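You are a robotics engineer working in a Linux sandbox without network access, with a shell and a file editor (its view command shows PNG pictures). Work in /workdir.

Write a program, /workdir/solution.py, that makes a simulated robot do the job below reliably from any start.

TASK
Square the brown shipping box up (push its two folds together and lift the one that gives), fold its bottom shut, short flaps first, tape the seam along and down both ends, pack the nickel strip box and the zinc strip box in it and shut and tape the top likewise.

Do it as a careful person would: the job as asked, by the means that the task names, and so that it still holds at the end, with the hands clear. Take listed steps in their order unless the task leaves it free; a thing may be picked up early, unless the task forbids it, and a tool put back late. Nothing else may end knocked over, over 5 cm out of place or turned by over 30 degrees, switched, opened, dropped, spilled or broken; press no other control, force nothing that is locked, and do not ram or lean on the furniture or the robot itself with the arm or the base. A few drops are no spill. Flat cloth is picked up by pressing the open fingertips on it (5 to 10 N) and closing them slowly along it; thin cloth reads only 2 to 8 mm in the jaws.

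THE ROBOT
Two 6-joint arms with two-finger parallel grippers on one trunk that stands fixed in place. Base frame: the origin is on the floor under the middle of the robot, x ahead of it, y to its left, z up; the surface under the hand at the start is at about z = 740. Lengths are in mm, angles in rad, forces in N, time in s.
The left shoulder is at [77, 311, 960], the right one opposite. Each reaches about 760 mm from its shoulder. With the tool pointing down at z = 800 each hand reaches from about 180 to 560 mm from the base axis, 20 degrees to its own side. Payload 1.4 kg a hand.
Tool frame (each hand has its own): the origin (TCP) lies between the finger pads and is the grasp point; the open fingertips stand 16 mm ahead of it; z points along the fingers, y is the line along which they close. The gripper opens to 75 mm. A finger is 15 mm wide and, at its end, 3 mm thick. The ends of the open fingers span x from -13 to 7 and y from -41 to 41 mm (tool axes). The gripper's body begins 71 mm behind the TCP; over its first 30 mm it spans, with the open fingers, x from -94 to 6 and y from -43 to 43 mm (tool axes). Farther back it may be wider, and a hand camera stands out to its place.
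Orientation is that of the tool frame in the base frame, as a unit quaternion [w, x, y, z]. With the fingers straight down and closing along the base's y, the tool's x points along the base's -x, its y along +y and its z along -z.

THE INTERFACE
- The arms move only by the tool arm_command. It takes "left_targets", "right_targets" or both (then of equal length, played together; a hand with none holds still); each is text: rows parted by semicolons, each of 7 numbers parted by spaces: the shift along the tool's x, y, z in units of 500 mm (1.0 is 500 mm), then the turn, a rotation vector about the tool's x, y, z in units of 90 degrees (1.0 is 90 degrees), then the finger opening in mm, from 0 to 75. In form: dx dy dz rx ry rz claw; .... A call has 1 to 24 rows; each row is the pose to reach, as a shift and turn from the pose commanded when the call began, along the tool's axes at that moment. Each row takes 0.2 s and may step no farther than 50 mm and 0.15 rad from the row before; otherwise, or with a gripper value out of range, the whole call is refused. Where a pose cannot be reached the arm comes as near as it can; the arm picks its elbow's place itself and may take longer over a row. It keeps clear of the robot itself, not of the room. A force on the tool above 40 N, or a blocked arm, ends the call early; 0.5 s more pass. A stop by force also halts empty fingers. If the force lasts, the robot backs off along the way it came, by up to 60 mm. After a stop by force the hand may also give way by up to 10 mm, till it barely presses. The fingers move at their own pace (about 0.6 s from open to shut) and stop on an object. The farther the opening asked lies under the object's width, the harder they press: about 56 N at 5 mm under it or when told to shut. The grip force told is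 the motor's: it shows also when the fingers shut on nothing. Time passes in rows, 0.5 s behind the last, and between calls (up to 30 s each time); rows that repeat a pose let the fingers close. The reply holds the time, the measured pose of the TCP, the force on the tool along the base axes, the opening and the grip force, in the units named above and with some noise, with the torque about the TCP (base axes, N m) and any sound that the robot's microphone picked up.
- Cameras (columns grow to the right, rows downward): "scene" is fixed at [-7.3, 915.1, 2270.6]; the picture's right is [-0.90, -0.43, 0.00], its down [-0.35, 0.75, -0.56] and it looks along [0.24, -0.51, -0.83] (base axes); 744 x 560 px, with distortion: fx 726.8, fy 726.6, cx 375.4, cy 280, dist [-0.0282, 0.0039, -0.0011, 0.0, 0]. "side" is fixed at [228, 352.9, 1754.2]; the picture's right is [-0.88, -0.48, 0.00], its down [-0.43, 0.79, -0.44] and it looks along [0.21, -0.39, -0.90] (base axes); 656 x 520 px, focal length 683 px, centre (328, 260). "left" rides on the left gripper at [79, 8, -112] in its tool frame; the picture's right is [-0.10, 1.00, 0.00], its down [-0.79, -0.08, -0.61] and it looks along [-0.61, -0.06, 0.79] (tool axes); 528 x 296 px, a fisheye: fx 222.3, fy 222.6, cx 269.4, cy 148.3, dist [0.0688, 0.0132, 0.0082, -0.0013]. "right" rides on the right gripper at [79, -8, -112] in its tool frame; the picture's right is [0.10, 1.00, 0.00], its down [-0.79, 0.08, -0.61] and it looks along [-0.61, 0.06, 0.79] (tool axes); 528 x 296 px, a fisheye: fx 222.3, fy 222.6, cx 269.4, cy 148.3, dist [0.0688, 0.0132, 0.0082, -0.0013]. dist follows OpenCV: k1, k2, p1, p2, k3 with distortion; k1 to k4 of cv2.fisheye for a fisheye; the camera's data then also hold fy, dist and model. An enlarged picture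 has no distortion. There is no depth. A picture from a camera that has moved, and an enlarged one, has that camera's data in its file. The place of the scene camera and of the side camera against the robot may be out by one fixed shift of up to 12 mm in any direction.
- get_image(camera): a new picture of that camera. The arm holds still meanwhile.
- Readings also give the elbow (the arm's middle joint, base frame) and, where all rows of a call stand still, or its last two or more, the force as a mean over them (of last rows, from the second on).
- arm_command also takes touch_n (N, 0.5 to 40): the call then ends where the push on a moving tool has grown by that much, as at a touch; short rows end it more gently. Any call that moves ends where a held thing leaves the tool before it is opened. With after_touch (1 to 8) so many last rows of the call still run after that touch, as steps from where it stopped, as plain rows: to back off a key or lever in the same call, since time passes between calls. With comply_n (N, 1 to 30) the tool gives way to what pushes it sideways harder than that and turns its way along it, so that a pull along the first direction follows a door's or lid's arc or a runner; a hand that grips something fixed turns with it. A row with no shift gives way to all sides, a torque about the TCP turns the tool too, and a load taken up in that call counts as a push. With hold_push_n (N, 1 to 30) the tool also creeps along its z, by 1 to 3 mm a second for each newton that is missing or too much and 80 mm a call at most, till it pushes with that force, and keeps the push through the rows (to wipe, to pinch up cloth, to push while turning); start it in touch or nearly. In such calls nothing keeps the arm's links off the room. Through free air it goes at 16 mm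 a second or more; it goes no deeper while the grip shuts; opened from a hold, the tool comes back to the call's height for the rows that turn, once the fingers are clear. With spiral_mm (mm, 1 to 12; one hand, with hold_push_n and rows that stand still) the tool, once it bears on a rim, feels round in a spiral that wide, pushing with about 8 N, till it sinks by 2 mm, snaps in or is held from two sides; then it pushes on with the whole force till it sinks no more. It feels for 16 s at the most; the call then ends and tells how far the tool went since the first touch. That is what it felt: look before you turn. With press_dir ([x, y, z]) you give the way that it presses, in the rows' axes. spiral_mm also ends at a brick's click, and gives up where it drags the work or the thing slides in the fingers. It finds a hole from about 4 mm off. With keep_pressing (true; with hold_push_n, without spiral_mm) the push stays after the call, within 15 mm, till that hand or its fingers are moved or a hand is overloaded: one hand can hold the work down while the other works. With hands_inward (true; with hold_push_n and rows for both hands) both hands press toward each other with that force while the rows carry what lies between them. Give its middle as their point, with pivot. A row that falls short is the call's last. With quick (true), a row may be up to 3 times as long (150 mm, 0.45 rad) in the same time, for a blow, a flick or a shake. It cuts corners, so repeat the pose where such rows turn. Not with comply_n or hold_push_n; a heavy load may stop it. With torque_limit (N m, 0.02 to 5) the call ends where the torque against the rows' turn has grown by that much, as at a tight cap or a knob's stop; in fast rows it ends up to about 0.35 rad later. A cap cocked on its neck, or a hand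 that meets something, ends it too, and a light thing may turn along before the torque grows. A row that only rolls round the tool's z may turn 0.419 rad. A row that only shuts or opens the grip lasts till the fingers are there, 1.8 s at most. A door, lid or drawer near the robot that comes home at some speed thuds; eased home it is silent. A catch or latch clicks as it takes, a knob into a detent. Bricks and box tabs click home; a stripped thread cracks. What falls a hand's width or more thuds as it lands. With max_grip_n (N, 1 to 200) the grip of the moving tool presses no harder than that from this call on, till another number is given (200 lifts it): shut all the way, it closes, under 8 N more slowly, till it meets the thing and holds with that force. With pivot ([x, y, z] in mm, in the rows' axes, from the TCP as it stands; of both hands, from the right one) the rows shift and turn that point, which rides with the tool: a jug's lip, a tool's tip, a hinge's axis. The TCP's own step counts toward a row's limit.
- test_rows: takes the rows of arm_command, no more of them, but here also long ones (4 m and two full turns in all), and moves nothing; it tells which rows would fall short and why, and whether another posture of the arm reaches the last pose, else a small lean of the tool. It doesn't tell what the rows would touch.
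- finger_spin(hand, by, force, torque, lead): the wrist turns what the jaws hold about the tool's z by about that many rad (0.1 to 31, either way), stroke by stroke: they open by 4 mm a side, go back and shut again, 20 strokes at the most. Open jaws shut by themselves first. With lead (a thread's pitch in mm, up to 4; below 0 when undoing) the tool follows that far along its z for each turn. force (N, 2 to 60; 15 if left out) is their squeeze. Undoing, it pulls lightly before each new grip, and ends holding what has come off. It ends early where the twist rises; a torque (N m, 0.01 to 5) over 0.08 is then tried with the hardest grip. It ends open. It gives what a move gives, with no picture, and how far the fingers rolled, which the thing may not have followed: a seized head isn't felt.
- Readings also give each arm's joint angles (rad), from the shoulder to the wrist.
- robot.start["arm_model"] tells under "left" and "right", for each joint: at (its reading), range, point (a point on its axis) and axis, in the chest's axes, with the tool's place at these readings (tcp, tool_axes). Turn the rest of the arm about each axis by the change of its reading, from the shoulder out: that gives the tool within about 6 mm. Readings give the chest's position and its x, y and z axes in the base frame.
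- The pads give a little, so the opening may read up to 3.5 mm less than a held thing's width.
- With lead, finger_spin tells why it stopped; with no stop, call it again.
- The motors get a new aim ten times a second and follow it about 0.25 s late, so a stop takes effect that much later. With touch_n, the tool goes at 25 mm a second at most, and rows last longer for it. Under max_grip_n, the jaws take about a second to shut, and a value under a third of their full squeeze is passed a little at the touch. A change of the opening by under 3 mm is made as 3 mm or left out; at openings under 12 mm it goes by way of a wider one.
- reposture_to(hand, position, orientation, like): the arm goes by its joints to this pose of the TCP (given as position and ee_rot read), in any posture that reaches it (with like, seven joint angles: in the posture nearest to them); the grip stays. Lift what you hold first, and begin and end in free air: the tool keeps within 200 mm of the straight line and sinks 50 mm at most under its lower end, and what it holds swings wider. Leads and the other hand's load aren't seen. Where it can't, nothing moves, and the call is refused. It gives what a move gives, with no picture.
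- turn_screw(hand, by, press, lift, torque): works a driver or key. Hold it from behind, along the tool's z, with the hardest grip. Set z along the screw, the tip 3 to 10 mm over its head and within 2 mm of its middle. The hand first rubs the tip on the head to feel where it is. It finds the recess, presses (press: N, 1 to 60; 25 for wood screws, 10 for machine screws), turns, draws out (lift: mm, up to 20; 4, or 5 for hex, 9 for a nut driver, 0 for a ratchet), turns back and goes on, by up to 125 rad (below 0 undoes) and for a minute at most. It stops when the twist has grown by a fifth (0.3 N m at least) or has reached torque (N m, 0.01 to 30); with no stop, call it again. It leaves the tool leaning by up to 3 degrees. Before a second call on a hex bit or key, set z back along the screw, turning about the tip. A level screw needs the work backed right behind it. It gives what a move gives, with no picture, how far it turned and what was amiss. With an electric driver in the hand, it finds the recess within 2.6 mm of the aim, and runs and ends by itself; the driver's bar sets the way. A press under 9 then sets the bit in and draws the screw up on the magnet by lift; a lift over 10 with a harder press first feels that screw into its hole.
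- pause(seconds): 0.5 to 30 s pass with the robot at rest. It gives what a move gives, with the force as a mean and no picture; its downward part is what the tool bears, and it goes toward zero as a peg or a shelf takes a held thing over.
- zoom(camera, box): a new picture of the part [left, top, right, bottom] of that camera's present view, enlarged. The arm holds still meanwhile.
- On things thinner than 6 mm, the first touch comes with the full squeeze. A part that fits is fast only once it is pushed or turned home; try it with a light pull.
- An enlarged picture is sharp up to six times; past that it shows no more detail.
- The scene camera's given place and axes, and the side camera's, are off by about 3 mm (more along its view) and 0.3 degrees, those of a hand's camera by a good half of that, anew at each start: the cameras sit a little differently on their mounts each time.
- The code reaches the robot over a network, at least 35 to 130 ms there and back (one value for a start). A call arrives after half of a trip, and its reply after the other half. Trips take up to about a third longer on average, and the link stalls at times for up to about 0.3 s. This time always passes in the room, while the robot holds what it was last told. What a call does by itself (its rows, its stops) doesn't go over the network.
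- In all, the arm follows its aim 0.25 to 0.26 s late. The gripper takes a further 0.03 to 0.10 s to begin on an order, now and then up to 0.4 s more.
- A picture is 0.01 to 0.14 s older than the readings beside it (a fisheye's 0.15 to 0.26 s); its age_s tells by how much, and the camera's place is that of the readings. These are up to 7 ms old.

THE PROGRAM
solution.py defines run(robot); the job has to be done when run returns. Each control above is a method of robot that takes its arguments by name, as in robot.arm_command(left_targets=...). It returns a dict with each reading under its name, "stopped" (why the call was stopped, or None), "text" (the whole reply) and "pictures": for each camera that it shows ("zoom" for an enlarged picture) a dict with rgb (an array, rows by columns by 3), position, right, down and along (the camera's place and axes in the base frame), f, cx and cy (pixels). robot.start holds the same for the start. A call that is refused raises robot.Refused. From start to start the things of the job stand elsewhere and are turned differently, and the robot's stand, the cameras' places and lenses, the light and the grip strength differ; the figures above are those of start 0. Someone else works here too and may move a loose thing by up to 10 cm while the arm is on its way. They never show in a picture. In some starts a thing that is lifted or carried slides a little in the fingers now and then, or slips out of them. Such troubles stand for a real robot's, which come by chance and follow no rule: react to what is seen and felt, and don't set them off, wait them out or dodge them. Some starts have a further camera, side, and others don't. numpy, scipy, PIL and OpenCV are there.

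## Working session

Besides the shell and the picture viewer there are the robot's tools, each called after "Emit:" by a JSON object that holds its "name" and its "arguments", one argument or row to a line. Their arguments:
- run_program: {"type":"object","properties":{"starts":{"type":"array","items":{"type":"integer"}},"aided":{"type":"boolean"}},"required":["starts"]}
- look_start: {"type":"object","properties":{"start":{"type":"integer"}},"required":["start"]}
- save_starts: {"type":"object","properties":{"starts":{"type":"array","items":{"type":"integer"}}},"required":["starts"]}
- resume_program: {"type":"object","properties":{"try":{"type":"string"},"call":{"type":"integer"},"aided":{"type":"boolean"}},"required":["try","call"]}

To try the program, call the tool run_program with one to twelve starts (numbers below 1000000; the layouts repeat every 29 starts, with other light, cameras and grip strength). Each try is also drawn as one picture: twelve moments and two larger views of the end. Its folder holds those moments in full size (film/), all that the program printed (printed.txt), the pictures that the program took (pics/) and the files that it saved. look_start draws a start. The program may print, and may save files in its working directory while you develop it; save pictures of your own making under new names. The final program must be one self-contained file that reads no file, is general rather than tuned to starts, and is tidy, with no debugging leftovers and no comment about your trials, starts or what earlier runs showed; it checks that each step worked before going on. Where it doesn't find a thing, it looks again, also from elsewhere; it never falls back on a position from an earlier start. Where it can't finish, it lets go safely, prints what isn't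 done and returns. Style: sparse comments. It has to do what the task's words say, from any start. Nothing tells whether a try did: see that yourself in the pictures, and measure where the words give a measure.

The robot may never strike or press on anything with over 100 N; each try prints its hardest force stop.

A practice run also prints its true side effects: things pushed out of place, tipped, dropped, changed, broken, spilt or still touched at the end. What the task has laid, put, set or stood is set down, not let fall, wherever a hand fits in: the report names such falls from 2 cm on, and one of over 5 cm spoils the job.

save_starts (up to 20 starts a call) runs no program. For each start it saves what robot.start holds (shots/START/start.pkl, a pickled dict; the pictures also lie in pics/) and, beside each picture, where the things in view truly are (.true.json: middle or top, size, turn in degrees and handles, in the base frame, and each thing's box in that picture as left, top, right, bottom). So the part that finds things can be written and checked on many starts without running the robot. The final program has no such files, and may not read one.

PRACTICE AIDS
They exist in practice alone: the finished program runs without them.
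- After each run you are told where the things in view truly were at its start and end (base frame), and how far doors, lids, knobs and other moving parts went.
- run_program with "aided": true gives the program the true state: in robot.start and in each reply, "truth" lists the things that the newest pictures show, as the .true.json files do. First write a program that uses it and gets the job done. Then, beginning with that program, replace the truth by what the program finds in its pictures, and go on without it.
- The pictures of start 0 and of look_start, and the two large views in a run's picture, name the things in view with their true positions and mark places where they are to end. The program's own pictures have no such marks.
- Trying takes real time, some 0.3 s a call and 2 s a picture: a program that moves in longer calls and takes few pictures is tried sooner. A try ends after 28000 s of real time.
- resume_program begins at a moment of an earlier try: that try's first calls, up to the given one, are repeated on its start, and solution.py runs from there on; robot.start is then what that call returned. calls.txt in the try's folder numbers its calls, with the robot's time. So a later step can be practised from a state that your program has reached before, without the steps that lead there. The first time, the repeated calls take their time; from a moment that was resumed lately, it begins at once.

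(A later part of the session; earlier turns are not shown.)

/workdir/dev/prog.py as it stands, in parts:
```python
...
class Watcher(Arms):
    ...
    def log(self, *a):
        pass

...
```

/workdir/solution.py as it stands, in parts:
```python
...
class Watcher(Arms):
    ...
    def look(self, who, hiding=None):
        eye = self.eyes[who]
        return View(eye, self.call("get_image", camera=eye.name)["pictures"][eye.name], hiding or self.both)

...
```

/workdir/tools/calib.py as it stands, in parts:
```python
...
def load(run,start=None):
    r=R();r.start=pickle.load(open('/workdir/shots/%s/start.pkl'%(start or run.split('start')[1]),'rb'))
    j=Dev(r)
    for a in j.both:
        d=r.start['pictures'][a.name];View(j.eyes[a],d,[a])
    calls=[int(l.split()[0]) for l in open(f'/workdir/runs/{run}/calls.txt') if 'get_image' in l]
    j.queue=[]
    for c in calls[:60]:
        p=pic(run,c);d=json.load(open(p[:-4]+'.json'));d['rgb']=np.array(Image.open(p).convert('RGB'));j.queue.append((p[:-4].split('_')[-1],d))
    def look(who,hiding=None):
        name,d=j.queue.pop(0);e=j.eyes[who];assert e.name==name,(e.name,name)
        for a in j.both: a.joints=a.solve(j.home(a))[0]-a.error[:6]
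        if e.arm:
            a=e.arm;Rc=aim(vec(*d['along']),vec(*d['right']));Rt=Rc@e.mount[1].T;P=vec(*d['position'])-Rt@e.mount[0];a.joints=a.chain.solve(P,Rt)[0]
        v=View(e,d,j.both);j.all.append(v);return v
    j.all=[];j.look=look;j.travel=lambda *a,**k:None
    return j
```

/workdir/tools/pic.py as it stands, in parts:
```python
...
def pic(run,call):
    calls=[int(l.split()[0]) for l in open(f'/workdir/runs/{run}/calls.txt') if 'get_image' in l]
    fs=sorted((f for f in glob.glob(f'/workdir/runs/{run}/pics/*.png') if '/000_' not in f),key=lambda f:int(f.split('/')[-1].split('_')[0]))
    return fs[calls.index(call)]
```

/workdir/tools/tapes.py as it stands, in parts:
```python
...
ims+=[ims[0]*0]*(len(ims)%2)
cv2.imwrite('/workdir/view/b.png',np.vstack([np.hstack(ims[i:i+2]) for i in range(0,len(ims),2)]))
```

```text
truly, at the start (base frame, mm): brown shipping box middle [377.0, -64.0, 742.0], turned -62.0 degrees; nickel strip box middle [370.0, 113.0, 758.0], turned 147.0 degrees; brown shipping box inside top [342.0, -83.0, 813.0], turned -62.0 degrees; zinc strip box middle [560.0, 111.0, 758.0], turned 104.0 degrees; brown shipping box left bottom flap middle [295.0, -74.0, 748.0], turned to 0.0 degrees (shut 90.0, open 0.0); brown shipping box front bottom flap middle [305.0, -102.0, 742.0], turned to 0.0 degrees (shut 90.0, open 0.0); brown shipping box left wall middle [363.0, -38.0, 748.0], turned to 2.0 degrees (shut 90.0, open 0.0); brown shipping box back bottom flap middle [371.0, -226.0, 751.0], turned to 0.0 degrees (shut 90.0, open 0.0); brown shipping box back wall middle [443.0, -188.0, 751.0], turned to 178.0 degrees (shut 90.0, open 0.0); brown shipping box left top flap middle [432.0, -1.0, 748.0], turned to 0.0 degrees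 (shut 90.0, open 0.0); brown shipping box right bottom flap middle [388.0, -251.0, 744.0], turned to -0.0 degrees (shut 90.0, open 0.0); brown shipping box front top flap middle [449.0, -26.0, 742.0], turned to 0.0 degrees (shut 90.0, open 0.0); brown shipping box right wall middle [457.0, -215.0, 744.0], turned to 2.0 degrees (shut 90.0, open 0.0); brown shipping box back top flap middle [514.0, -150.0, 751.0], turned to 0.0 degrees (shut 90.0, open 0.0); brown shipping box right top flap middle [525.0, -178.0, 744.0], turned to -0.0 degrees (shut 90.0, open 0.0); red tape gun middle [519.0, -381.0, 769.0], turned 0.0 degrees
truly, at the end (base frame, mm): brown shipping box middle [441.0, -69.0, 787.0], turned 1.0 degrees; nickel strip box middle [465.0, -134.0, 764.0], turned 92.0 degrees; zinc strip box middle [406.0, -144.0, 765.0], turned 88.0 degrees; brown shipping box left top flap middle [376.0, -143.0, 829.0], turned to 90.0 degrees (shut 90.0, open 0.0); brown shipping box back top flap middle [443.0, -177.0, 833.0], turned to 90.0 degrees (shut 90.0, open 0.0); brown shipping box left wall middle [341.0, -144.0, 787.0], turned to 89.8 degrees (shut 90.0, open 0.0); brown shipping box back wall middle [444.0, -213.0, 787.0], turned to 90.2 degrees (shut 90.0, open 0.0); brown shipping box front top flap middle [441.0, -105.0, 833.0], turned to 90.3 degrees (shut 90.0, open 0.0); brown shipping box left bottom flap middle [376.0, -143.0, 745.0], turned to 89.7 degrees (shut 90.0, open 0.0); brown shipping box right top flap middle [509.0, -140.0, 829.0], turned to 90.0 degrees (shut 90.0, open 0.0); brown shipping box back bottom flap middle [443.0, -177.0, 742.0], turned to 90.0 degrees (shut 90.0, open 0.0); red tape gun middle [530.0, -383.0, 769.0],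 turned 2.0 degrees; brown shipping box front bottom flap middle [441.0, -105.0, 742.0], turned to 90.0 degrees (shut 90.0, open 0.0); brown shipping box right wall middle [544.0, -139.0, 787.0], turned to 89.8 degrees (shut 90.0, open 0.0)
truly, parts that move: brown shipping box left bottom flap turns from 90 (shut) to 0 (open) degrees: 0 at the start, 0 to 141.8 on the way, 89.7 at the end; brown shipping box front bottom flap turns from 90 (shut) to 0 (open) degrees: 0 at the start, -0.7 to 90.3 on the way, 90 at the end; brown shipping box left wall turns from 90 (shut) to 0 (open) degrees: 2 at the start, 2 to 135 on the way, 89.8 at the end; brown shipping box back bottom flap turns from 90 (shut) to 0 (open) degrees: 0 at the start, -2.5 to 90.4 on the way, 90 at the end; brown shipping box back wall turns from 90 (shut) to 0 (open) degrees: 178 at the start, 45 to 178 on the way, 90.2 at the end; brown shipping box left top flap turns from 90 (shut) to 0 (open) degrees: 0 at the start, 0 to 129.4 on the way, 90 at the end; brown shipping box right bottom flap turns from 90 (shut) to 0 (open) degrees: -0 at the start, -0 to 143.8 on the way, 89.7 at the end; brown shipping box front top flap turns from 90 (shut) to 0 (open) degrees: 0 at the start, -13.2 to 90.3 on the way, 90.3 at the end
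Beginning anew: the box has slid aside.
Beginning anew: the long flaps are not shut.
Beginning anew: the long flaps are not shut.
Beginning anew: the gun has turned in the jaws.
Beginning anew: the gun has turned in the jaws.
The box is packed and taped.

start 409: the program ran to its end; ended at 1729 s after 967 calls; force stops 0; side effects: none; picture: runs/125_start409/film.png
truly, at the start (base frame, mm): brown shipping box middle [379.0, -131.0, 742.0], turned -3.0 degrees; nickel strip box middle [305.0, 59.0, 758.0], turned -115.0 degrees; brown shipping box inside top [377.0, -171.0, 813.0], turned -3.0 degrees; zinc strip box middle [501.0, 96.0, 758.0], turned 38.0 degrees; brown shipping box left bottom flap middle [345.0, -207.0, 748.0], turned to 0.0 degrees (shut 90.0, open 0.0); brown shipping box left wall middle [349.0, -130.0, 748.0], turned to 2.0 degrees (shut 90.0, open 0.0); brown shipping box front bottom flap middle [375.0, -213.0, 742.0], turned to 0.0 degrees (shut 90.0, open 0.0); brown shipping box left top flap middle [353.0, -53.0, 748.0], turned to 0.0 degrees (shut 90.0, open 0.0); brown shipping box front top flap middle [383.0, -50.0, 742.0], turned to 0.0 degrees (shut 90.0, open 0.0); brown shipping box back bottom flap middle [514.0, -220.0, 751.0], turned to 0.0 degrees (shut 90.0, open 0.0); brown shipping box back wall middle [519.0, -138.0, 751.0], turned to 178.0 degrees (shut 90.0, open 0.0); brown shipping box back top flap middle [523.0, -57.0, 751.0], turned to 0.0 degrees (shut 90.0, open 0.0); brown shipping box right top flap middle [552.0, -62.0, 744.0], turned to -0.0 degrees (shut 90.0, open 0.0)
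truly, at the end (base frame, mm): brown shipping box middle [444.0, -79.0, 787.0], turned 0.0 degrees; nickel strip box middle [477.0, -144.0, 765.0], turned -92.0 degrees; brown shipping box inside top [445.0, -150.0, 748.0], turned 0.0 degrees; zinc strip box middle [408.0, -154.0, 765.0], turned -91.0 degrees; brown shipping box left top flap middle [379.0, -151.0, 829.0], turned to 90.0 degrees (shut 90.0, open 0.0); brown shipping box back top flap middle [445.0, -187.0, 833.0], turned to 90.1 degrees (shut 90.0, open 0.0); brown shipping box left wall middle [343.0, -151.0, 787.0], turned to 89.8 degrees (shut 90.0, open 0.0); brown shipping box back wall middle [446.0, -222.0, 787.0], turned to 90.2 degrees (shut 90.0, open 0.0); brown shipping box front top flap middle [445.0, -114.0, 833.0], turned to 90.3 degrees (shut 90.0, open 0.0); brown shipping box left bottom flap middle [379.0, -151.0, 745.0], turned to 89.7 degrees (shut 90.0, open 0.0); brown shipping box right top flap middle [511.0, -150.0, 829.0], turned to 90.0 degrees (shut 90.0, open 0.0); brown shipping box back bottom flap middle [445.0, -187.0, 742.0], turned to 90.0 degrees (shut 90.0, open 0.0); brown shipping box front bottom flap middle [445.0, -114.0, 742.0], turned to 90.0 degrees (shut 90.0, open 0.0); brown shipping box right wall middle [547.0, -150.0, 787.0], turned to 89.8 degrees (shut 90.0, open 0.0); red tape gun middle [520.0, -500.0, 769.0], turned -2.0 degrees
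truly, parts that move: brown shipping box left bottom flap turns from 90 (shut) to 0 (open) degrees: 0 at the start, 0 to 142.9 on the way, 89.7 at the end; brown shipping box left wall turns from 90 (shut) to 0 (open) degrees: 2 at the start, 2 to 135 on the way, 89.8 at the end; brown shipping box front bottom flap turns from 90 (shut) to 0 (open) degrees: 0 at the start, -1 to 90.3 on the way, 90 at the end; brown shipping box left top flap turns from 90 (shut) to 0 (open) degrees: 0 at the start, 0 to 129.4 on the way, 90 at the end; brown shipping box front top flap turns from 90 (shut) to 0 (open) degrees: 0 at the start, -13.3 to 90.3 on the way, 90.3 at the end; brown shipping box back bottom flap turns from 90 (shut) to 0 (open) degrees: 0 at the start, -2 to 90.4 on the way, 90 at the end; brown shipping box back wall turns from 90 (shut) to 0 (open) degrees: 178 at the start, 45 to 178 on the way, 90.2 at the end; brown shipping box back top flap turns from 90 (shut) to 0 (open) degrees: 0 at the start, -3.2 to 90.3 on the way, 90.1 at the end
Beginning anew: the box has slid aside.
Beginning anew: the tape does not stick to the box.
The box is packed and taped.

start 410: the program ran to its end; ended at 1961 s after 1042 calls; force stops 0; side effects: none; picture: runs/125_start410/film.png
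truly, at the start (base frame, mm): brown shipping box middle [284.0, -54.0, 742.0], turned -93.0 degrees; nickel strip box middle [266.0, 149.0, 758.0], turned -128.0 degrees; brown shipping box inside top [245.0, -52.0, 813.0], turned -93.0 degrees; zinc strip box middle [485.0, 115.0, 758.0], turned 0.0 degrees; brown shipping box left wall middle [286.0, -24.0, 748.0], turned to 2.0 degrees (shut 90.0, open 0.0); brown shipping box left bottom flap middle [208.0, -21.0, 748.0], turned to 0.0 degrees (shut 90.0, open 0.0); brown shipping box front bottom flap middle [203.0, -50.0, 742.0], turned to 0.0 degrees (shut 90.0, open 0.0); brown shipping box back wall middle [277.0, -194.0, 751.0], turned to 178.0 degrees (shut 90.0, open 0.0); brown shipping box back bottom flap middle [196.0, -190.0, 751.0], turned to 0.0 degrees (shut 90.0, open 0.0); brown shipping box left top flap middle [363.0, -28.0, 748.0], turned to 0.0 degrees (shut 90.0, open 0.0); brown shipping box front top flap middle [365.0, -59.0, 742.0], turned to 0.0 degrees (shut 90.0, open 0.0); brown shipping box right wall middle [276.0, -224.0, 744.0], turned to 2.0 degrees (shut 90.0, open 0.0); brown shipping box back top flap middle [358.0, -198.0, 751.0], turned to 0.0 degrees (shut 90.0, open 0.0); brown shipping box right bottom flap middle [198.0, -220.0, 744.0], turned to -0.0 degrees (shut 90.0, open 0.0); brown shipping box right top flap middle [353.0, -228.0, 744.0], turned to -0.0 degrees (shut 90.0, open 0.0); red tape gun middle [322.0, -404.0, 769.0], turned 9.0 degrees
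truly, at the end (base frame, mm): brown shipping box middle [374.0, 114.0, 787.0], turned 20.0 degrees; nickel strip box middle [410.0, 69.0, 764.0], turned 110.0 degrees; brown shipping box inside top [398.0, 46.0, 748.0], turned 20.0 degrees; zinc strip box middle [365.0, 36.0, 765.0], turned 110.0 degrees; red tape gun middle [337.0, -401.0, 769.0], turned 9.0 degrees; brown shipping box front top flap middle [386.0, 80.0, 833.0], turned to 90.3 degrees (shut 90.0, open 0.0); brown shipping box left top flap middle [336.0, 24.0, 829.0], turned to 90.0 degrees (shut 90.0, open 0.0); brown shipping box front bottom flap middle [386.0, 80.0, 742.0], turned to 90.0 degrees (shut 90.0, open 0.0); brown shipping box back top flap middle [411.0, 12.0, 833.0], turned to 89.9 degrees (shut 90.0, open 0.0); brown shipping box left wall middle [303.0, 12.0, 787.0], turned to 89.7 degrees (shut 90.0, open 0.0); brown shipping box back wall middle [423.0, -22.0, 787.0], turned to 90.3 degrees (shut 90.0, open 0.0); brown shipping box left bottom flap middle [336.0, 24.0, 745.0], turned to 89.7 degrees (shut 90.0, open 0.0); brown shipping box back bottom flap middle [411.0, 12.0, 742.0], turned to 90.0 degrees (shut 90.0, open 0.0)
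truly, parts that move: brown shipping box left wall turns from 90 (shut) to 0 (open) degrees: 2 at the start, 2 to 135 on the way, 89.7 at the end; brown shipping box left bottom flap turns from 90 (shut) to 0 (open) degrees: 0 at the start, 0 to 142.2 on the way, 89.7 at the end; brown shipping box front bottom flap turns from 90 (shut) to 0 (open) degrees: 0 at the start, -0.7 to 90.3 on the way, 90 at the end; brown shipping box back wall turns from 90 (shut) to 0 (open) degrees: 178 at the start, 45 to 178 on the way, 90.3 at the end; brown shipping box back bottom flap turns from 90 (shut) to 0 (open) degrees: 0 at the start, -4 to 90.4 on the way, 90 at the end; brown shipping box left top flap turns from 90 (shut) to 0 (open) degrees: 0 at the start, 0 to 129.3 on the way, 90 at the end; brown shipping box front top flap turns from 90 (shut) to 0 (open) degrees: 0 at the start, -2.2 to 90.4 on the way, 90.3 at the end; brown shipping box right wall turns from 90 (shut) to 0 (open) degrees: 2 at the start, 2 to 135 on the way, 89.7 at the end
The box is packed and taped.

start 411: the program ran to its end; ended at 1542 s after 795 calls; force stops 0; side effects: none; picture: runs/125_start411/film.png
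truly, at the start (base frame, mm): brown shipping box middle [412.0, -162.0, 742.0], turned -74.0 degrees; nickel strip box middle [318.0, 72.0, 758.0], turned 49.0 degrees; brown shipping box inside top [374.0, -173.0, 813.0], turned -74.0 degrees; zinc strip box middle [506.0, 42.0, 758.0], turned 75.0 degrees; brown shipping box front bottom flap middle [334.0, -185.0, 742.0], turned to 0.0 degrees (shut 90.0, open 0.0); brown shipping box left bottom flap middle [329.0, -155.0, 748.0], turned to 0.0 degrees (shut 90.0, open 0.0); brown shipping box left wall middle [403.0, -133.0, 748.0], turned to 2.0 degrees (shut 90.0, open 0.0); brown shipping box back bottom flap middle [373.0, -319.0, 751.0], turned to 0.0 degrees (shut 90.0, open 0.0); brown shipping box back wall middle [451.0, -296.0, 751.0], turned to 178.0 degrees (shut 90.0, open 0.0); brown shipping box right bottom flap middle [386.0, -347.0, 744.0], turned to -0.0 degrees (shut 90.0, open 0.0); brown shipping box left top flap middle [477.0, -111.0, 748.0], turned to 0.0 degrees (shut 90.0, open 0.0); brown shipping box right wall middle [460.0, -325.0, 744.0], turned to 2.0 degrees (shut 90.0, open 0.0); brown shipping box front top flap middle [490.0, -139.0, 742.0], turned to 0.0 degrees (shut 90.0, open 0.0); brown shipping box back top flap middle [529.0, -273.0, 751.0], turned to 0.0 degrees (shut 90.0, open 0.0); brown shipping box right top flap middle [534.0, -303.0, 744.0], turned to -0.0 degrees (shut 90.0, open 0.0); box leaflet middle [673.0, -155.0, 873.0], turned -85.0 degrees
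truly, at the end (base frame, mm): brown shipping box middle [388.0, 39.0, 787.0], turned 13.0 degrees; nickel strip box middle [431.0, -11.0, 765.0], turned -77.0 degrees; brown shipping box inside top [404.0, -31.0, 748.0], turned 13.0 degrees; zinc strip box middle [371.0, -45.0, 765.0], turned -77.0 degrees; brown shipping box left top flap middle [340.0, -46.0, 829.0], turned to 90.0 degrees (shut 90.0, open 0.0); brown shipping box back top flap middle [413.0, -67.0, 833.0], turned to 90.0 degrees (shut 90.0, open 0.0); brown shipping box back wall middle [421.0, -101.0, 787.0], turned to 90.2 degrees (shut 90.0, open 0.0); brown shipping box left wall middle [305.0, -55.0, 787.0], turned to 89.8 degrees (shut 90.0, open 0.0); red tape gun middle [460.0, -535.0, 769.0], turned 1.0 degrees; brown shipping box front top flap middle [396.0, 4.0, 833.0], turned to 90.3 degrees (shut 90.0, open 0.0); brown shipping box left bottom flap middle [340.0, -46.0, 745.0], turned to 89.7 degrees (shut 90.0, open 0.0); brown shipping box back bottom flap middle [413.0, -67.0, 742.0], turned to 90.0 degrees (shut 90.0, open 0.0); brown shipping box front bottom flap middle [396.0, 4.0, 742.0], turned to 90.0 degrees (shut 90.0, open 0.0)
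truly, parts that move: brown shipping box front bottom flap turns from 90 (shut) to 0 (open) degrees: 0 at the start, -0.6 to 90.3 on the way, 90 at the end; brown shipping box left bottom flap turns from 90 (shut) to 0 (open) degrees: 0 at the start, 0 to 142.3 on the way, 89.7 at the end; brown shipping box left wall turns from 90 (shut) to 0 (open) degrees: 2 at the start, 2 to 135 on the way, 89.8 at the end; brown shipping box back bottom flap turns from 90 (shut) to 0 (open) degrees: 0 at the start, -1.8 to 90.4 on the way, 90 at the end; brown shipping box back wall turns from 90 (shut) to 0 (open) degrees: 178 at the start, 45 to 178 on the way, 90.2 at the end; brown shipping box right bottom flap turns from 90 (shut) to 0 (open) degrees: -0 at the start, -0 to 143.8 on the way, 89.7 at the end; brown shipping box left top flap turns from 90 (shut) to 0 (open) degrees: 0 at the start, 0 to 129.4 on the way, 90 at the end; brown shipping box right wall turns from 90 (shut) to 0 (open) degrees: 2 at the start, 2 to 135 on the way, 89.8 at the end
The box is packed and taped.
```

```bash
cd /workdir && cmp solution.py old/final_123.py && cat > tools/tapes2.py <<'EOF'
"""the hand pictures after each taping pass, without a log"""
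import sys,glob,cv2,numpy as np
rows=[]
for s in sys.argv[2:]:
    d='/workdir/runs/%s_start%s'%(sys.argv[1],s)
    calls=[int(x.split()[0]) for x in open(d+'/calls.txt') if 'get_image' in x]
    fs=sorted((f for f in glob.glob(d+'/pics/*.png') if '/000_' not in f),key=lambda f:int(f.split('/')[-1].split('_')[0]))
    L=[i for i,f in enumerate(fs) if f.endswith('left.png')]
    after=[b for a,b in zip(L,L[1:]) if calls[b]-calls[a]>100]
    print(s,[calls[b] for b in after])
    row=[]
    for b in after:
        for i in (b,b+1):
            im=cv2.imread(fs[i]);f=im.astype(np.float32)+4;k=(np.log(f[...,2]/f[...,0])>0.45)&(im.max(2)>25)
            k=cv2.morphologyEx(np.uint8(k),cv2.MORPH_OPEN,np.ones((9,9)));n,lab,st,cen=cv2.connectedComponentsWithStats(k);j=1+st[1:,4].argmax()
            x,y=np.clip(cen[j],(110,95),(418,201)).astype(int);im=im[y-95:y+95,x-110:x+110];im=cv2.convertScaleAbs(im,alpha=200/np.percentile(im[...,2],90))
            im=cv2.resize(im,None,fx=1.15,fy=1.15,interpolation=cv2.INTER_CUBIC)
            cv2.putText(im,'%s @%d'%(s,calls[i]),(4,14),0,.5,(0,255,255),2);row.append(im)
    rows.append(np.hstack(row))
w=max(r.shape[1] for r in rows)
cv2.imwrite('/workdir/view/b.png',np.vstack([np.pad(r,((0,2),(0,w-r.shape[1]),(0,0))) for r in rows]))
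EOF
python3 tools/tapes2.py 125 400 402 403 404 406 411 && cp view/b.png view/c.png && python3 tools/tapes2.py 125 401 405 407 408 409 410
```

```text
400 [398, 807]
402 [374, 777]
403 [401, 789]
404 [378, 767]
406 [350, 734]
411 [376, 785]
401 [382, 580, 971]
405 [413, 846, 1039]
407 [411, 596, 983]
408 [618, 1032]
409 [453, 957]
410 [398, 778, 1015]
```

View /workdir/view/c.png

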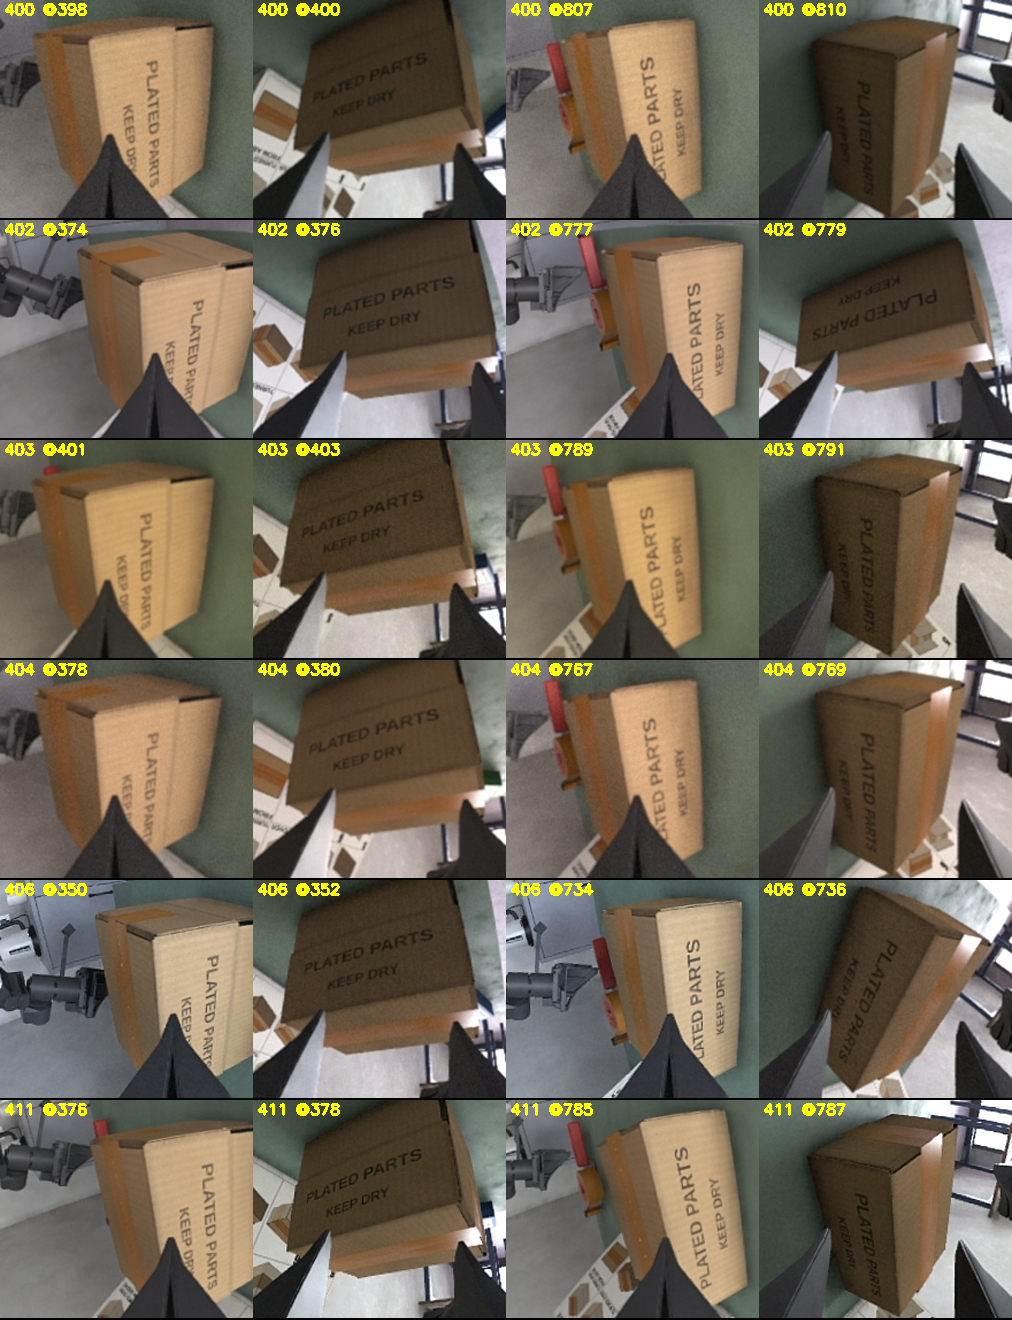

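View /workdir/view/b.png

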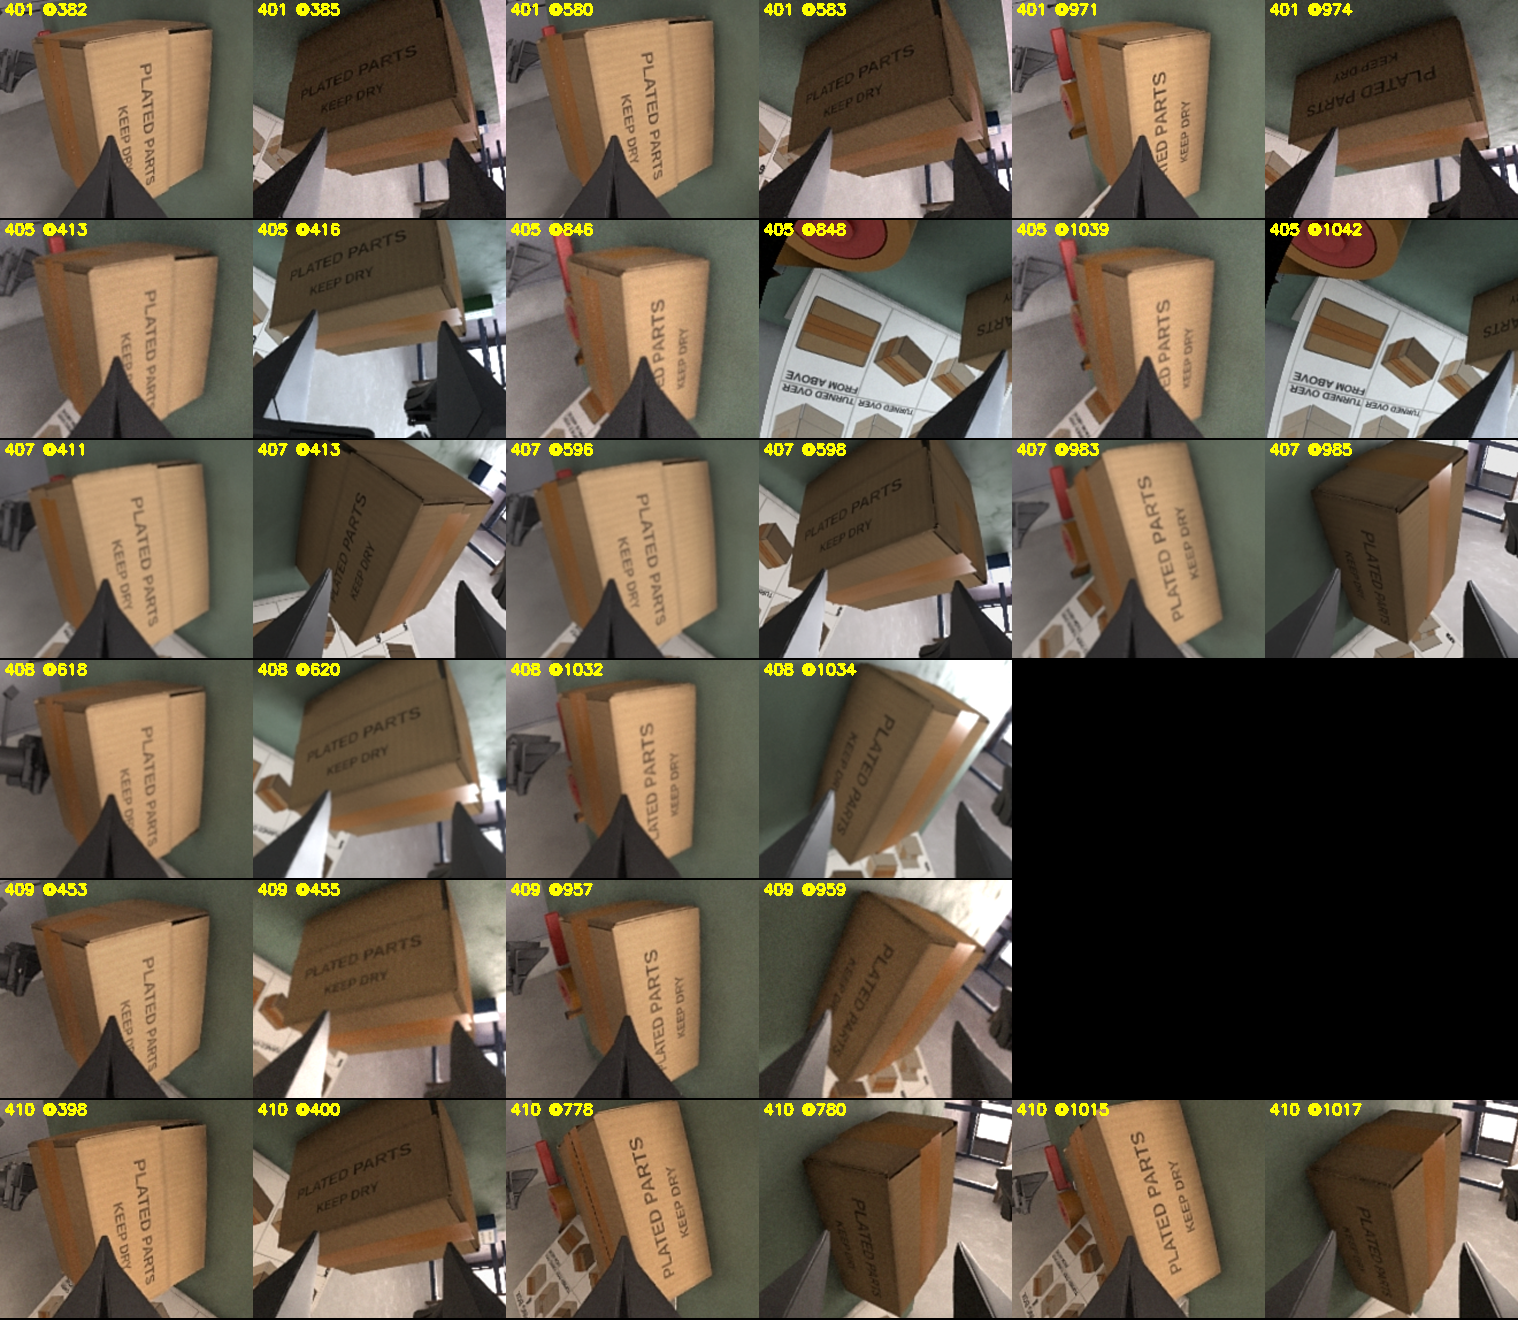

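```bash
cd /workdir; cmp solution.py old/final_123.py && echo same; ls; ls -d try*/* 2>/dev/null | tail -20; cat tools/tapes2.py
```

```text
same
dev
old
pics
runs
shots
solution.py
src
start0
tools
view
"""the hand pictures after each taping pass, without a log"""
import sys,glob,cv2,numpy as np
rows=[]
for s in sys.argv[2:]:
    d='/workdir/runs/%s_start%s'%(sys.argv[1],s)
    calls=[int(x.split()[0]) for x in open(d+'/calls.txt') if 'get_image' in x]
    fs=sorted((f for f in glob.glob(d+'/pics/*.png') if '/000_' not in f),key=lambda f:int(f.split('/')[-1].split('_')[0]))
    L=[i for i,f in enumerate(fs) if f.endswith('left.png')]
    after=[b for a,b in zip(L,L[1:]) if calls[b]-calls[a]>100]
    print(s,[calls[b] for b in after])
    row=[]
    for b in after:
        for i in (b,b+1):
            im=cv2.imread(fs[i]);f=im.astype(np.float32)+4;k=(np.log(f[...,2]/f[...,0])>0.45)&(im.max(2)>25)
            k=cv2.morphologyEx(np.uint8(k),cv2.MORPH_OPEN,np.ones((9,9)));n,lab,st,cen=cv2.connectedComponentsWithStats(k);j=1+st[1:,4].argmax()
            x,y=np.clip(cen[j],(110,95),(418,201)).astype(int);im=im[y-95:y+95,x-110:x+110];im=cv2.convertScaleAbs(im,alpha=200/np.percentile(im[...,2],90))
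            im=cv2.resize(im,None,fx=1.15,fy=1.15,interpolation=cv2.INTER_CUBIC)
            cv2.putText(im,'%s @%d'%(s,calls[i]),(4,14),0,.5,(0,255,255),2);row.append(im)
    rows.append(np.hstack(row))
w=max(r.shape[1] for r in rows)
cv2.imwrite('/workdir/view/b.png',np.vstack([np.pad(r,((0,2),(0,w-r.shape[1]),(0,0))) for r in rows]))
```

```bash
cd /workdir; ls runs | tail -14; ls runs/125_start400 runs/125_start400/film; ls runs/125_start400/pics | tail -12; cat runs/125_start400/printed.txt | tail -40; ls tools
```

```text
122_start333
122_start336
125_start400
125_start401
125_start402
125_start403
125_start404
125_start405
125_start406
125_start407
125_start408
125_start409
125_start410
125_start411
runs/125_start400:
calls.txt
film
film.png
pics
printed.txt
solution.py

runs/125_start400/film:
00_0s.png
01_258s.png
02_611s.png
03_745s.png
04_951s.png
05_1137s.png
06_1294s.png
07_1358s.png
08_1397s.png
09_1426s.png
10_1468s.png
11_1542s.png
823_right.json
823_right.png
840_left.json
840_left.png
843_right.json
843_right.png
846_scene.json
846_scene.png
848_right.json
848_right.png
849_scene.json
849_scene.png
Beginning anew: the box has slid aside.
The box is packed and taped.
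bs.py
bw.py
cal1.py
cal2.py
cal3.py
cal4.py
cal5.py
calib.py
calls.sh
col.py
dry.py
ends.py
f.sh
final.py
fit2.py
fitarm.py
flipst.py
from.sh
gf2.py
gf3.py
gm.py
gunfit.py
gunmeas.py
gw.py
hand.py
kin1.py
kin2.py
kin3.py
kin4.py
kin5.py
kin6.py
l.sh
lags.sh
lay.py
lg.sh
logged.py
mk.sh
mont.py
near.sh
offview.py
ov1.py
pic.py
pics.py
plan.py
plot.py
pr.sh
prn.sh
probes.py
s.sh
sites.py
sol.sh
st.py
starts.py
sub.py
tapeplan.py
tapes.py
tapes2.py
two.sh
wall.py
wv.py
zs.sh
```

```bash
cd /workdir; grep -n "^def \|^class \|    def " solution.py | sed -n 1,220p
```

```text
18:class Trouble(Exception):
24:def vec(*values):
28:def unit(v):
32:def cross(a, b):
36:def sin(degrees):
40:def cos(degrees):
44:def wrap(degrees, period=360):
48:def heading(v):
52:def rot(w):
56:def rotvec(R):
60:def Rx(degrees):
64:def Ry(degrees):
68:def Rz(degrees):
72:def to_quaternion(R):
77:def aim(z, x_hint):
83:def turn_about(axis, a, b):
87:def block(centre, half, R=np.eye(3)):
92:def placed(blocks, R, p):
98:def corners(blocks):
103:def distance(points, blocks):
111:def hits(origin, rays, blocks):
128:class Chain:
129:    def __init__(self, model, chest):
138:    def links(self, q):
147:    def pose(self, q):
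150:    def solve(self, p, R, offsets=0):
173:class Goal:
176:    def __init__(self, p, R, gap=None, force=(0, 0, 0), at=TIP):
180:    def tcp(self):
183:    def but(self, shift=0, **changes):
189:def hand_parts(gap):
200:class Arm:
203:    def __init__(self, name, reply):
212:    def unload(self):
215:    def read(self, reply):
219:    def resync(self):
224:    def pose(self, q=None):
228:    def point(self, at=TIP):
232:    def lag(self):
235:    def solve(self, goal):
238:    def parts(self, q, gap):
244:    def body(self, q, gap):
247:    def fold(self, q):
253:    def command(self, goal):
265:    def push(self):
272:def between(p0, R0, p1, R1, t):
276:def pieces(*ratios):
280:def worst(margins):
284:def best_of(options, margins):
288:def optimum(options, steps, margins):
290:    def cost(x):
298:class Arms:
299:    def __init__(self, robot):
307:    def call(self, control, **arguments):
315:    def wait(self, seconds):
319:    def move(self, paths, step=30, turn=0.1, hold=1):
340:    def send(self, rows):
359:    def firm_up(self, *arms):
363:    def grip(self, arm, gap):
366:    def anchor(self, arm):
377:    def clearance(self, arm, postures, gap=None, ignore=()):
386:    def margins(self, arm, goals, ignore=(), held=None):
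394:    def eased(self, arm, goal):
399:    def home(self, arm):
402:    def travel(self, arm, goal, hold=1):
404:        def detours(g):
409:        def steps(route):
435:    def park(self, *arms):
460:class Eye:
461:    def __init__(self, name, arm=None):
470:    def error(self):
474:    def error(self, values):
480:class View:
481:    def __init__(self, eye, picture, arms):
502:    def settle(self, error):
512:    def project(self, points):
526:    def depth(self, colour):
531:    def outline(self, blocks, spacing):
556:def sample(image, pixels):
563:def edge_offsets(depth, pixels, normals, reach):
573:class Fit:
579:    def __init__(self, shape, x, spread, views, colour, calibrate=False, reaches=(24, 16, 10, 6, 4, 3, 3), spacing=9, start=None):
624:def plan_view(views, colour, height):
630:def best_place(points, images, yaws, near, within):
642:def search(blocks, views, colour, yaws, near=(400, -100), within=480):
653:def find_table(views, seed):
676:def carton(shear=90, upper=(0, 0, 0, 0), lower=(0, 0, 0, 0)):
693:def lying(shear=FLAT):
700:def on_table(blocks, x):
708:def box_shape(up, x):
715:def box_bulk(up, x):
723:def lies(x, shear=FLAT):
727:def stands(up, x, short=0, long=0):
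731:def flap_angle(x, direction):
736:def disc(centre, radius, half, count=6):
765:def viewpoint(place, target, up=180, gap=None):
770:class Watcher(Arms):
771:    def __init__(self, robot):
779:    def look(self, who, hiding=None):
783:    def look_near(self, arm, hiding=None):
789:    def look_from(self, arm, goal):
793:    def balance(self, views, x):
802:    def calibrate(self):
829:    def survey(self):
838:    def note(self, name, x):
842:    def gaze(self, arm, target, offsets):
848:    def fit_loose(self, name, views, x=None):
856:    def find_loose(self, name):
872:    def expect(self, *states):
876:    def note_box(self, up, x):
879:    def fit_box(self, up, x, views):
885:    def find_box(self):
887:        def best(fits):
890:        def likeliest(fits):
893:        def searched(up, x):
919:    def refit_box(self, views, spread, reaches):
925:    def confirm_box(self, *arms):
932:    def watch_box(self):
940:    def contents(self, x):
952:def facing(x, views):
954:    def slot(x):
969:def from_local(x, p, height=TABLE):
973:def to_local(x, p, height=TABLE):
977:def framed(x, goals, height=TABLE):
984:def backstop(z=3, push=0, press=0):
988:def lifter(y, z, gap=7, force=(0, 0, 0)):
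992:def wall_push(shear):
997:def rising_wall(shear):
1004:def on_fold(shear, press=0, radius=135):
1008:def flap_fingers(dip):
1012:def hook(tilt, dip, depth, gap, shift=(0, 0, 0)):
1022:def raising(start, end):
1032:def on_flap(side, half, radius, angle, lean, force=0, back=0, pitch=0):
1040:def on_short(side, radius, angle, force=0, lean=35):
1044:def on_long(side, radius, angle, force=0):
1048:def round_long(side, turn, pitch, bend=0):
1054:def holding(x, y, z, press=0):
1059:def pinching(side, x, z, half, squeeze=0):
1063:def on_strip(turn, pitch=0, along=0, roll=0):
1070:def packing(along, turn, height=0):
1075:def on_handle(lean):
1084:def track(way):
1092:def way_of(p):
1099:def gun_turn(slope):
1104:def taping(grip, way, out=0, steer=0, slope=None):
1111:def roller_in(grip):
1115:def slid(grip, x):
1121:def carried(blocks, grip, p, R):
1125:def in_hand(blocks, grip):
1134:def lengthwise(x):
1139:def crosswise(x):
1144:def sweep(start, end, pivot=(0, 0), count=6):
1151:class Planner(Watcher):
1152:    def room(self, blocks, ignore=MOVABLE):
1156:    def support(self, x, half):
1161:    def short_flap_margins(self, x, end):
1166:    def squaring_margins(self, x):
1175:    def sealing_margins(self, x, end):
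1189:    def packing_margins(self, x):
1193:    def gun_margins(self, x, lean):
1198:    def plan_sites(self):
1211:    def work_area(self):
1225:def holds(arm, name):
1229:class Handler(Planner):
1232:    def attempt(self, step, *arguments, arms=None):
1241:    def recover(self, *arms):
1257:    def let_go(self):
1268:    def check_grip(self, arm, name):
1272:    def approach(self, arm, name, x, grip, *others):
1287:    def lift(self, arm, name, grip, height):
1294:    def set_down(self, arm, goal, gap=75):
1312:    def put_down(self, arm, x):
1320:    def strip_margins(self, name, x, grip):
1325:    def best_turn(self, name, x, *grip):
1328:    def within_reach(self, name):
1331:    def take_strip(self, name, x, grips):
1333:        def margins(option):
1342:    def stow(self, name, area):
1344:        def room(spot):
1349:        def margins(spot):
1362:    def clear_table(self):
1369:    def grasp_gun(self, x, lean, height):
1379:    def shift_gun(self, x, place):
1383:    def take_gun(self, lean):
1385:        def margins(place):
1395:    def return_gun(self):
1403:    def see_gun(self, closely=False):
1405:        def fit(turn, *reaches):
1423:    def watch_grip(self, closely=False):
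1440:class Taper:
1443:    def __init__(self, job):
1447:    def roller(self):
1451:    def at(self, way, out=0, press=0, **options):
1454:    def on_box(self, goal):
1455:        def freedom(goal):
1462:    def go(self, *goals, **options):
1468:    def look(self, closely=True):
1481:    def land(self, way):
1483:        def step(out, press, direction):
1501:    def roll(self, stop):
1525:    def ease(self):
1528:    def hold_at(self, *places):
1531:    def cut(self, way, slope=40):
1540:    def run(self):
1570:    def give_up(self):
1584:def apart(a, b):
1588:class Job(Handler):
1589:    def __init__(self, robot):
1594:    def meet(self, goals):
1600:    def drag(self, x):
1606:        def way(arm, slant, lean, pitch):
1610:        def margins(arm, *option):
1624:    def open_box(self, x):
1628:        def go(a=None, b=None, **options):
1631:        def check(most):
1671:    def trim_square(self, x):
1680:    def stand_up(self, x):
1694:    def aim_for(self, site, x):
1701:    def shift_box(self, site, x):
1703:        def way(option):
```

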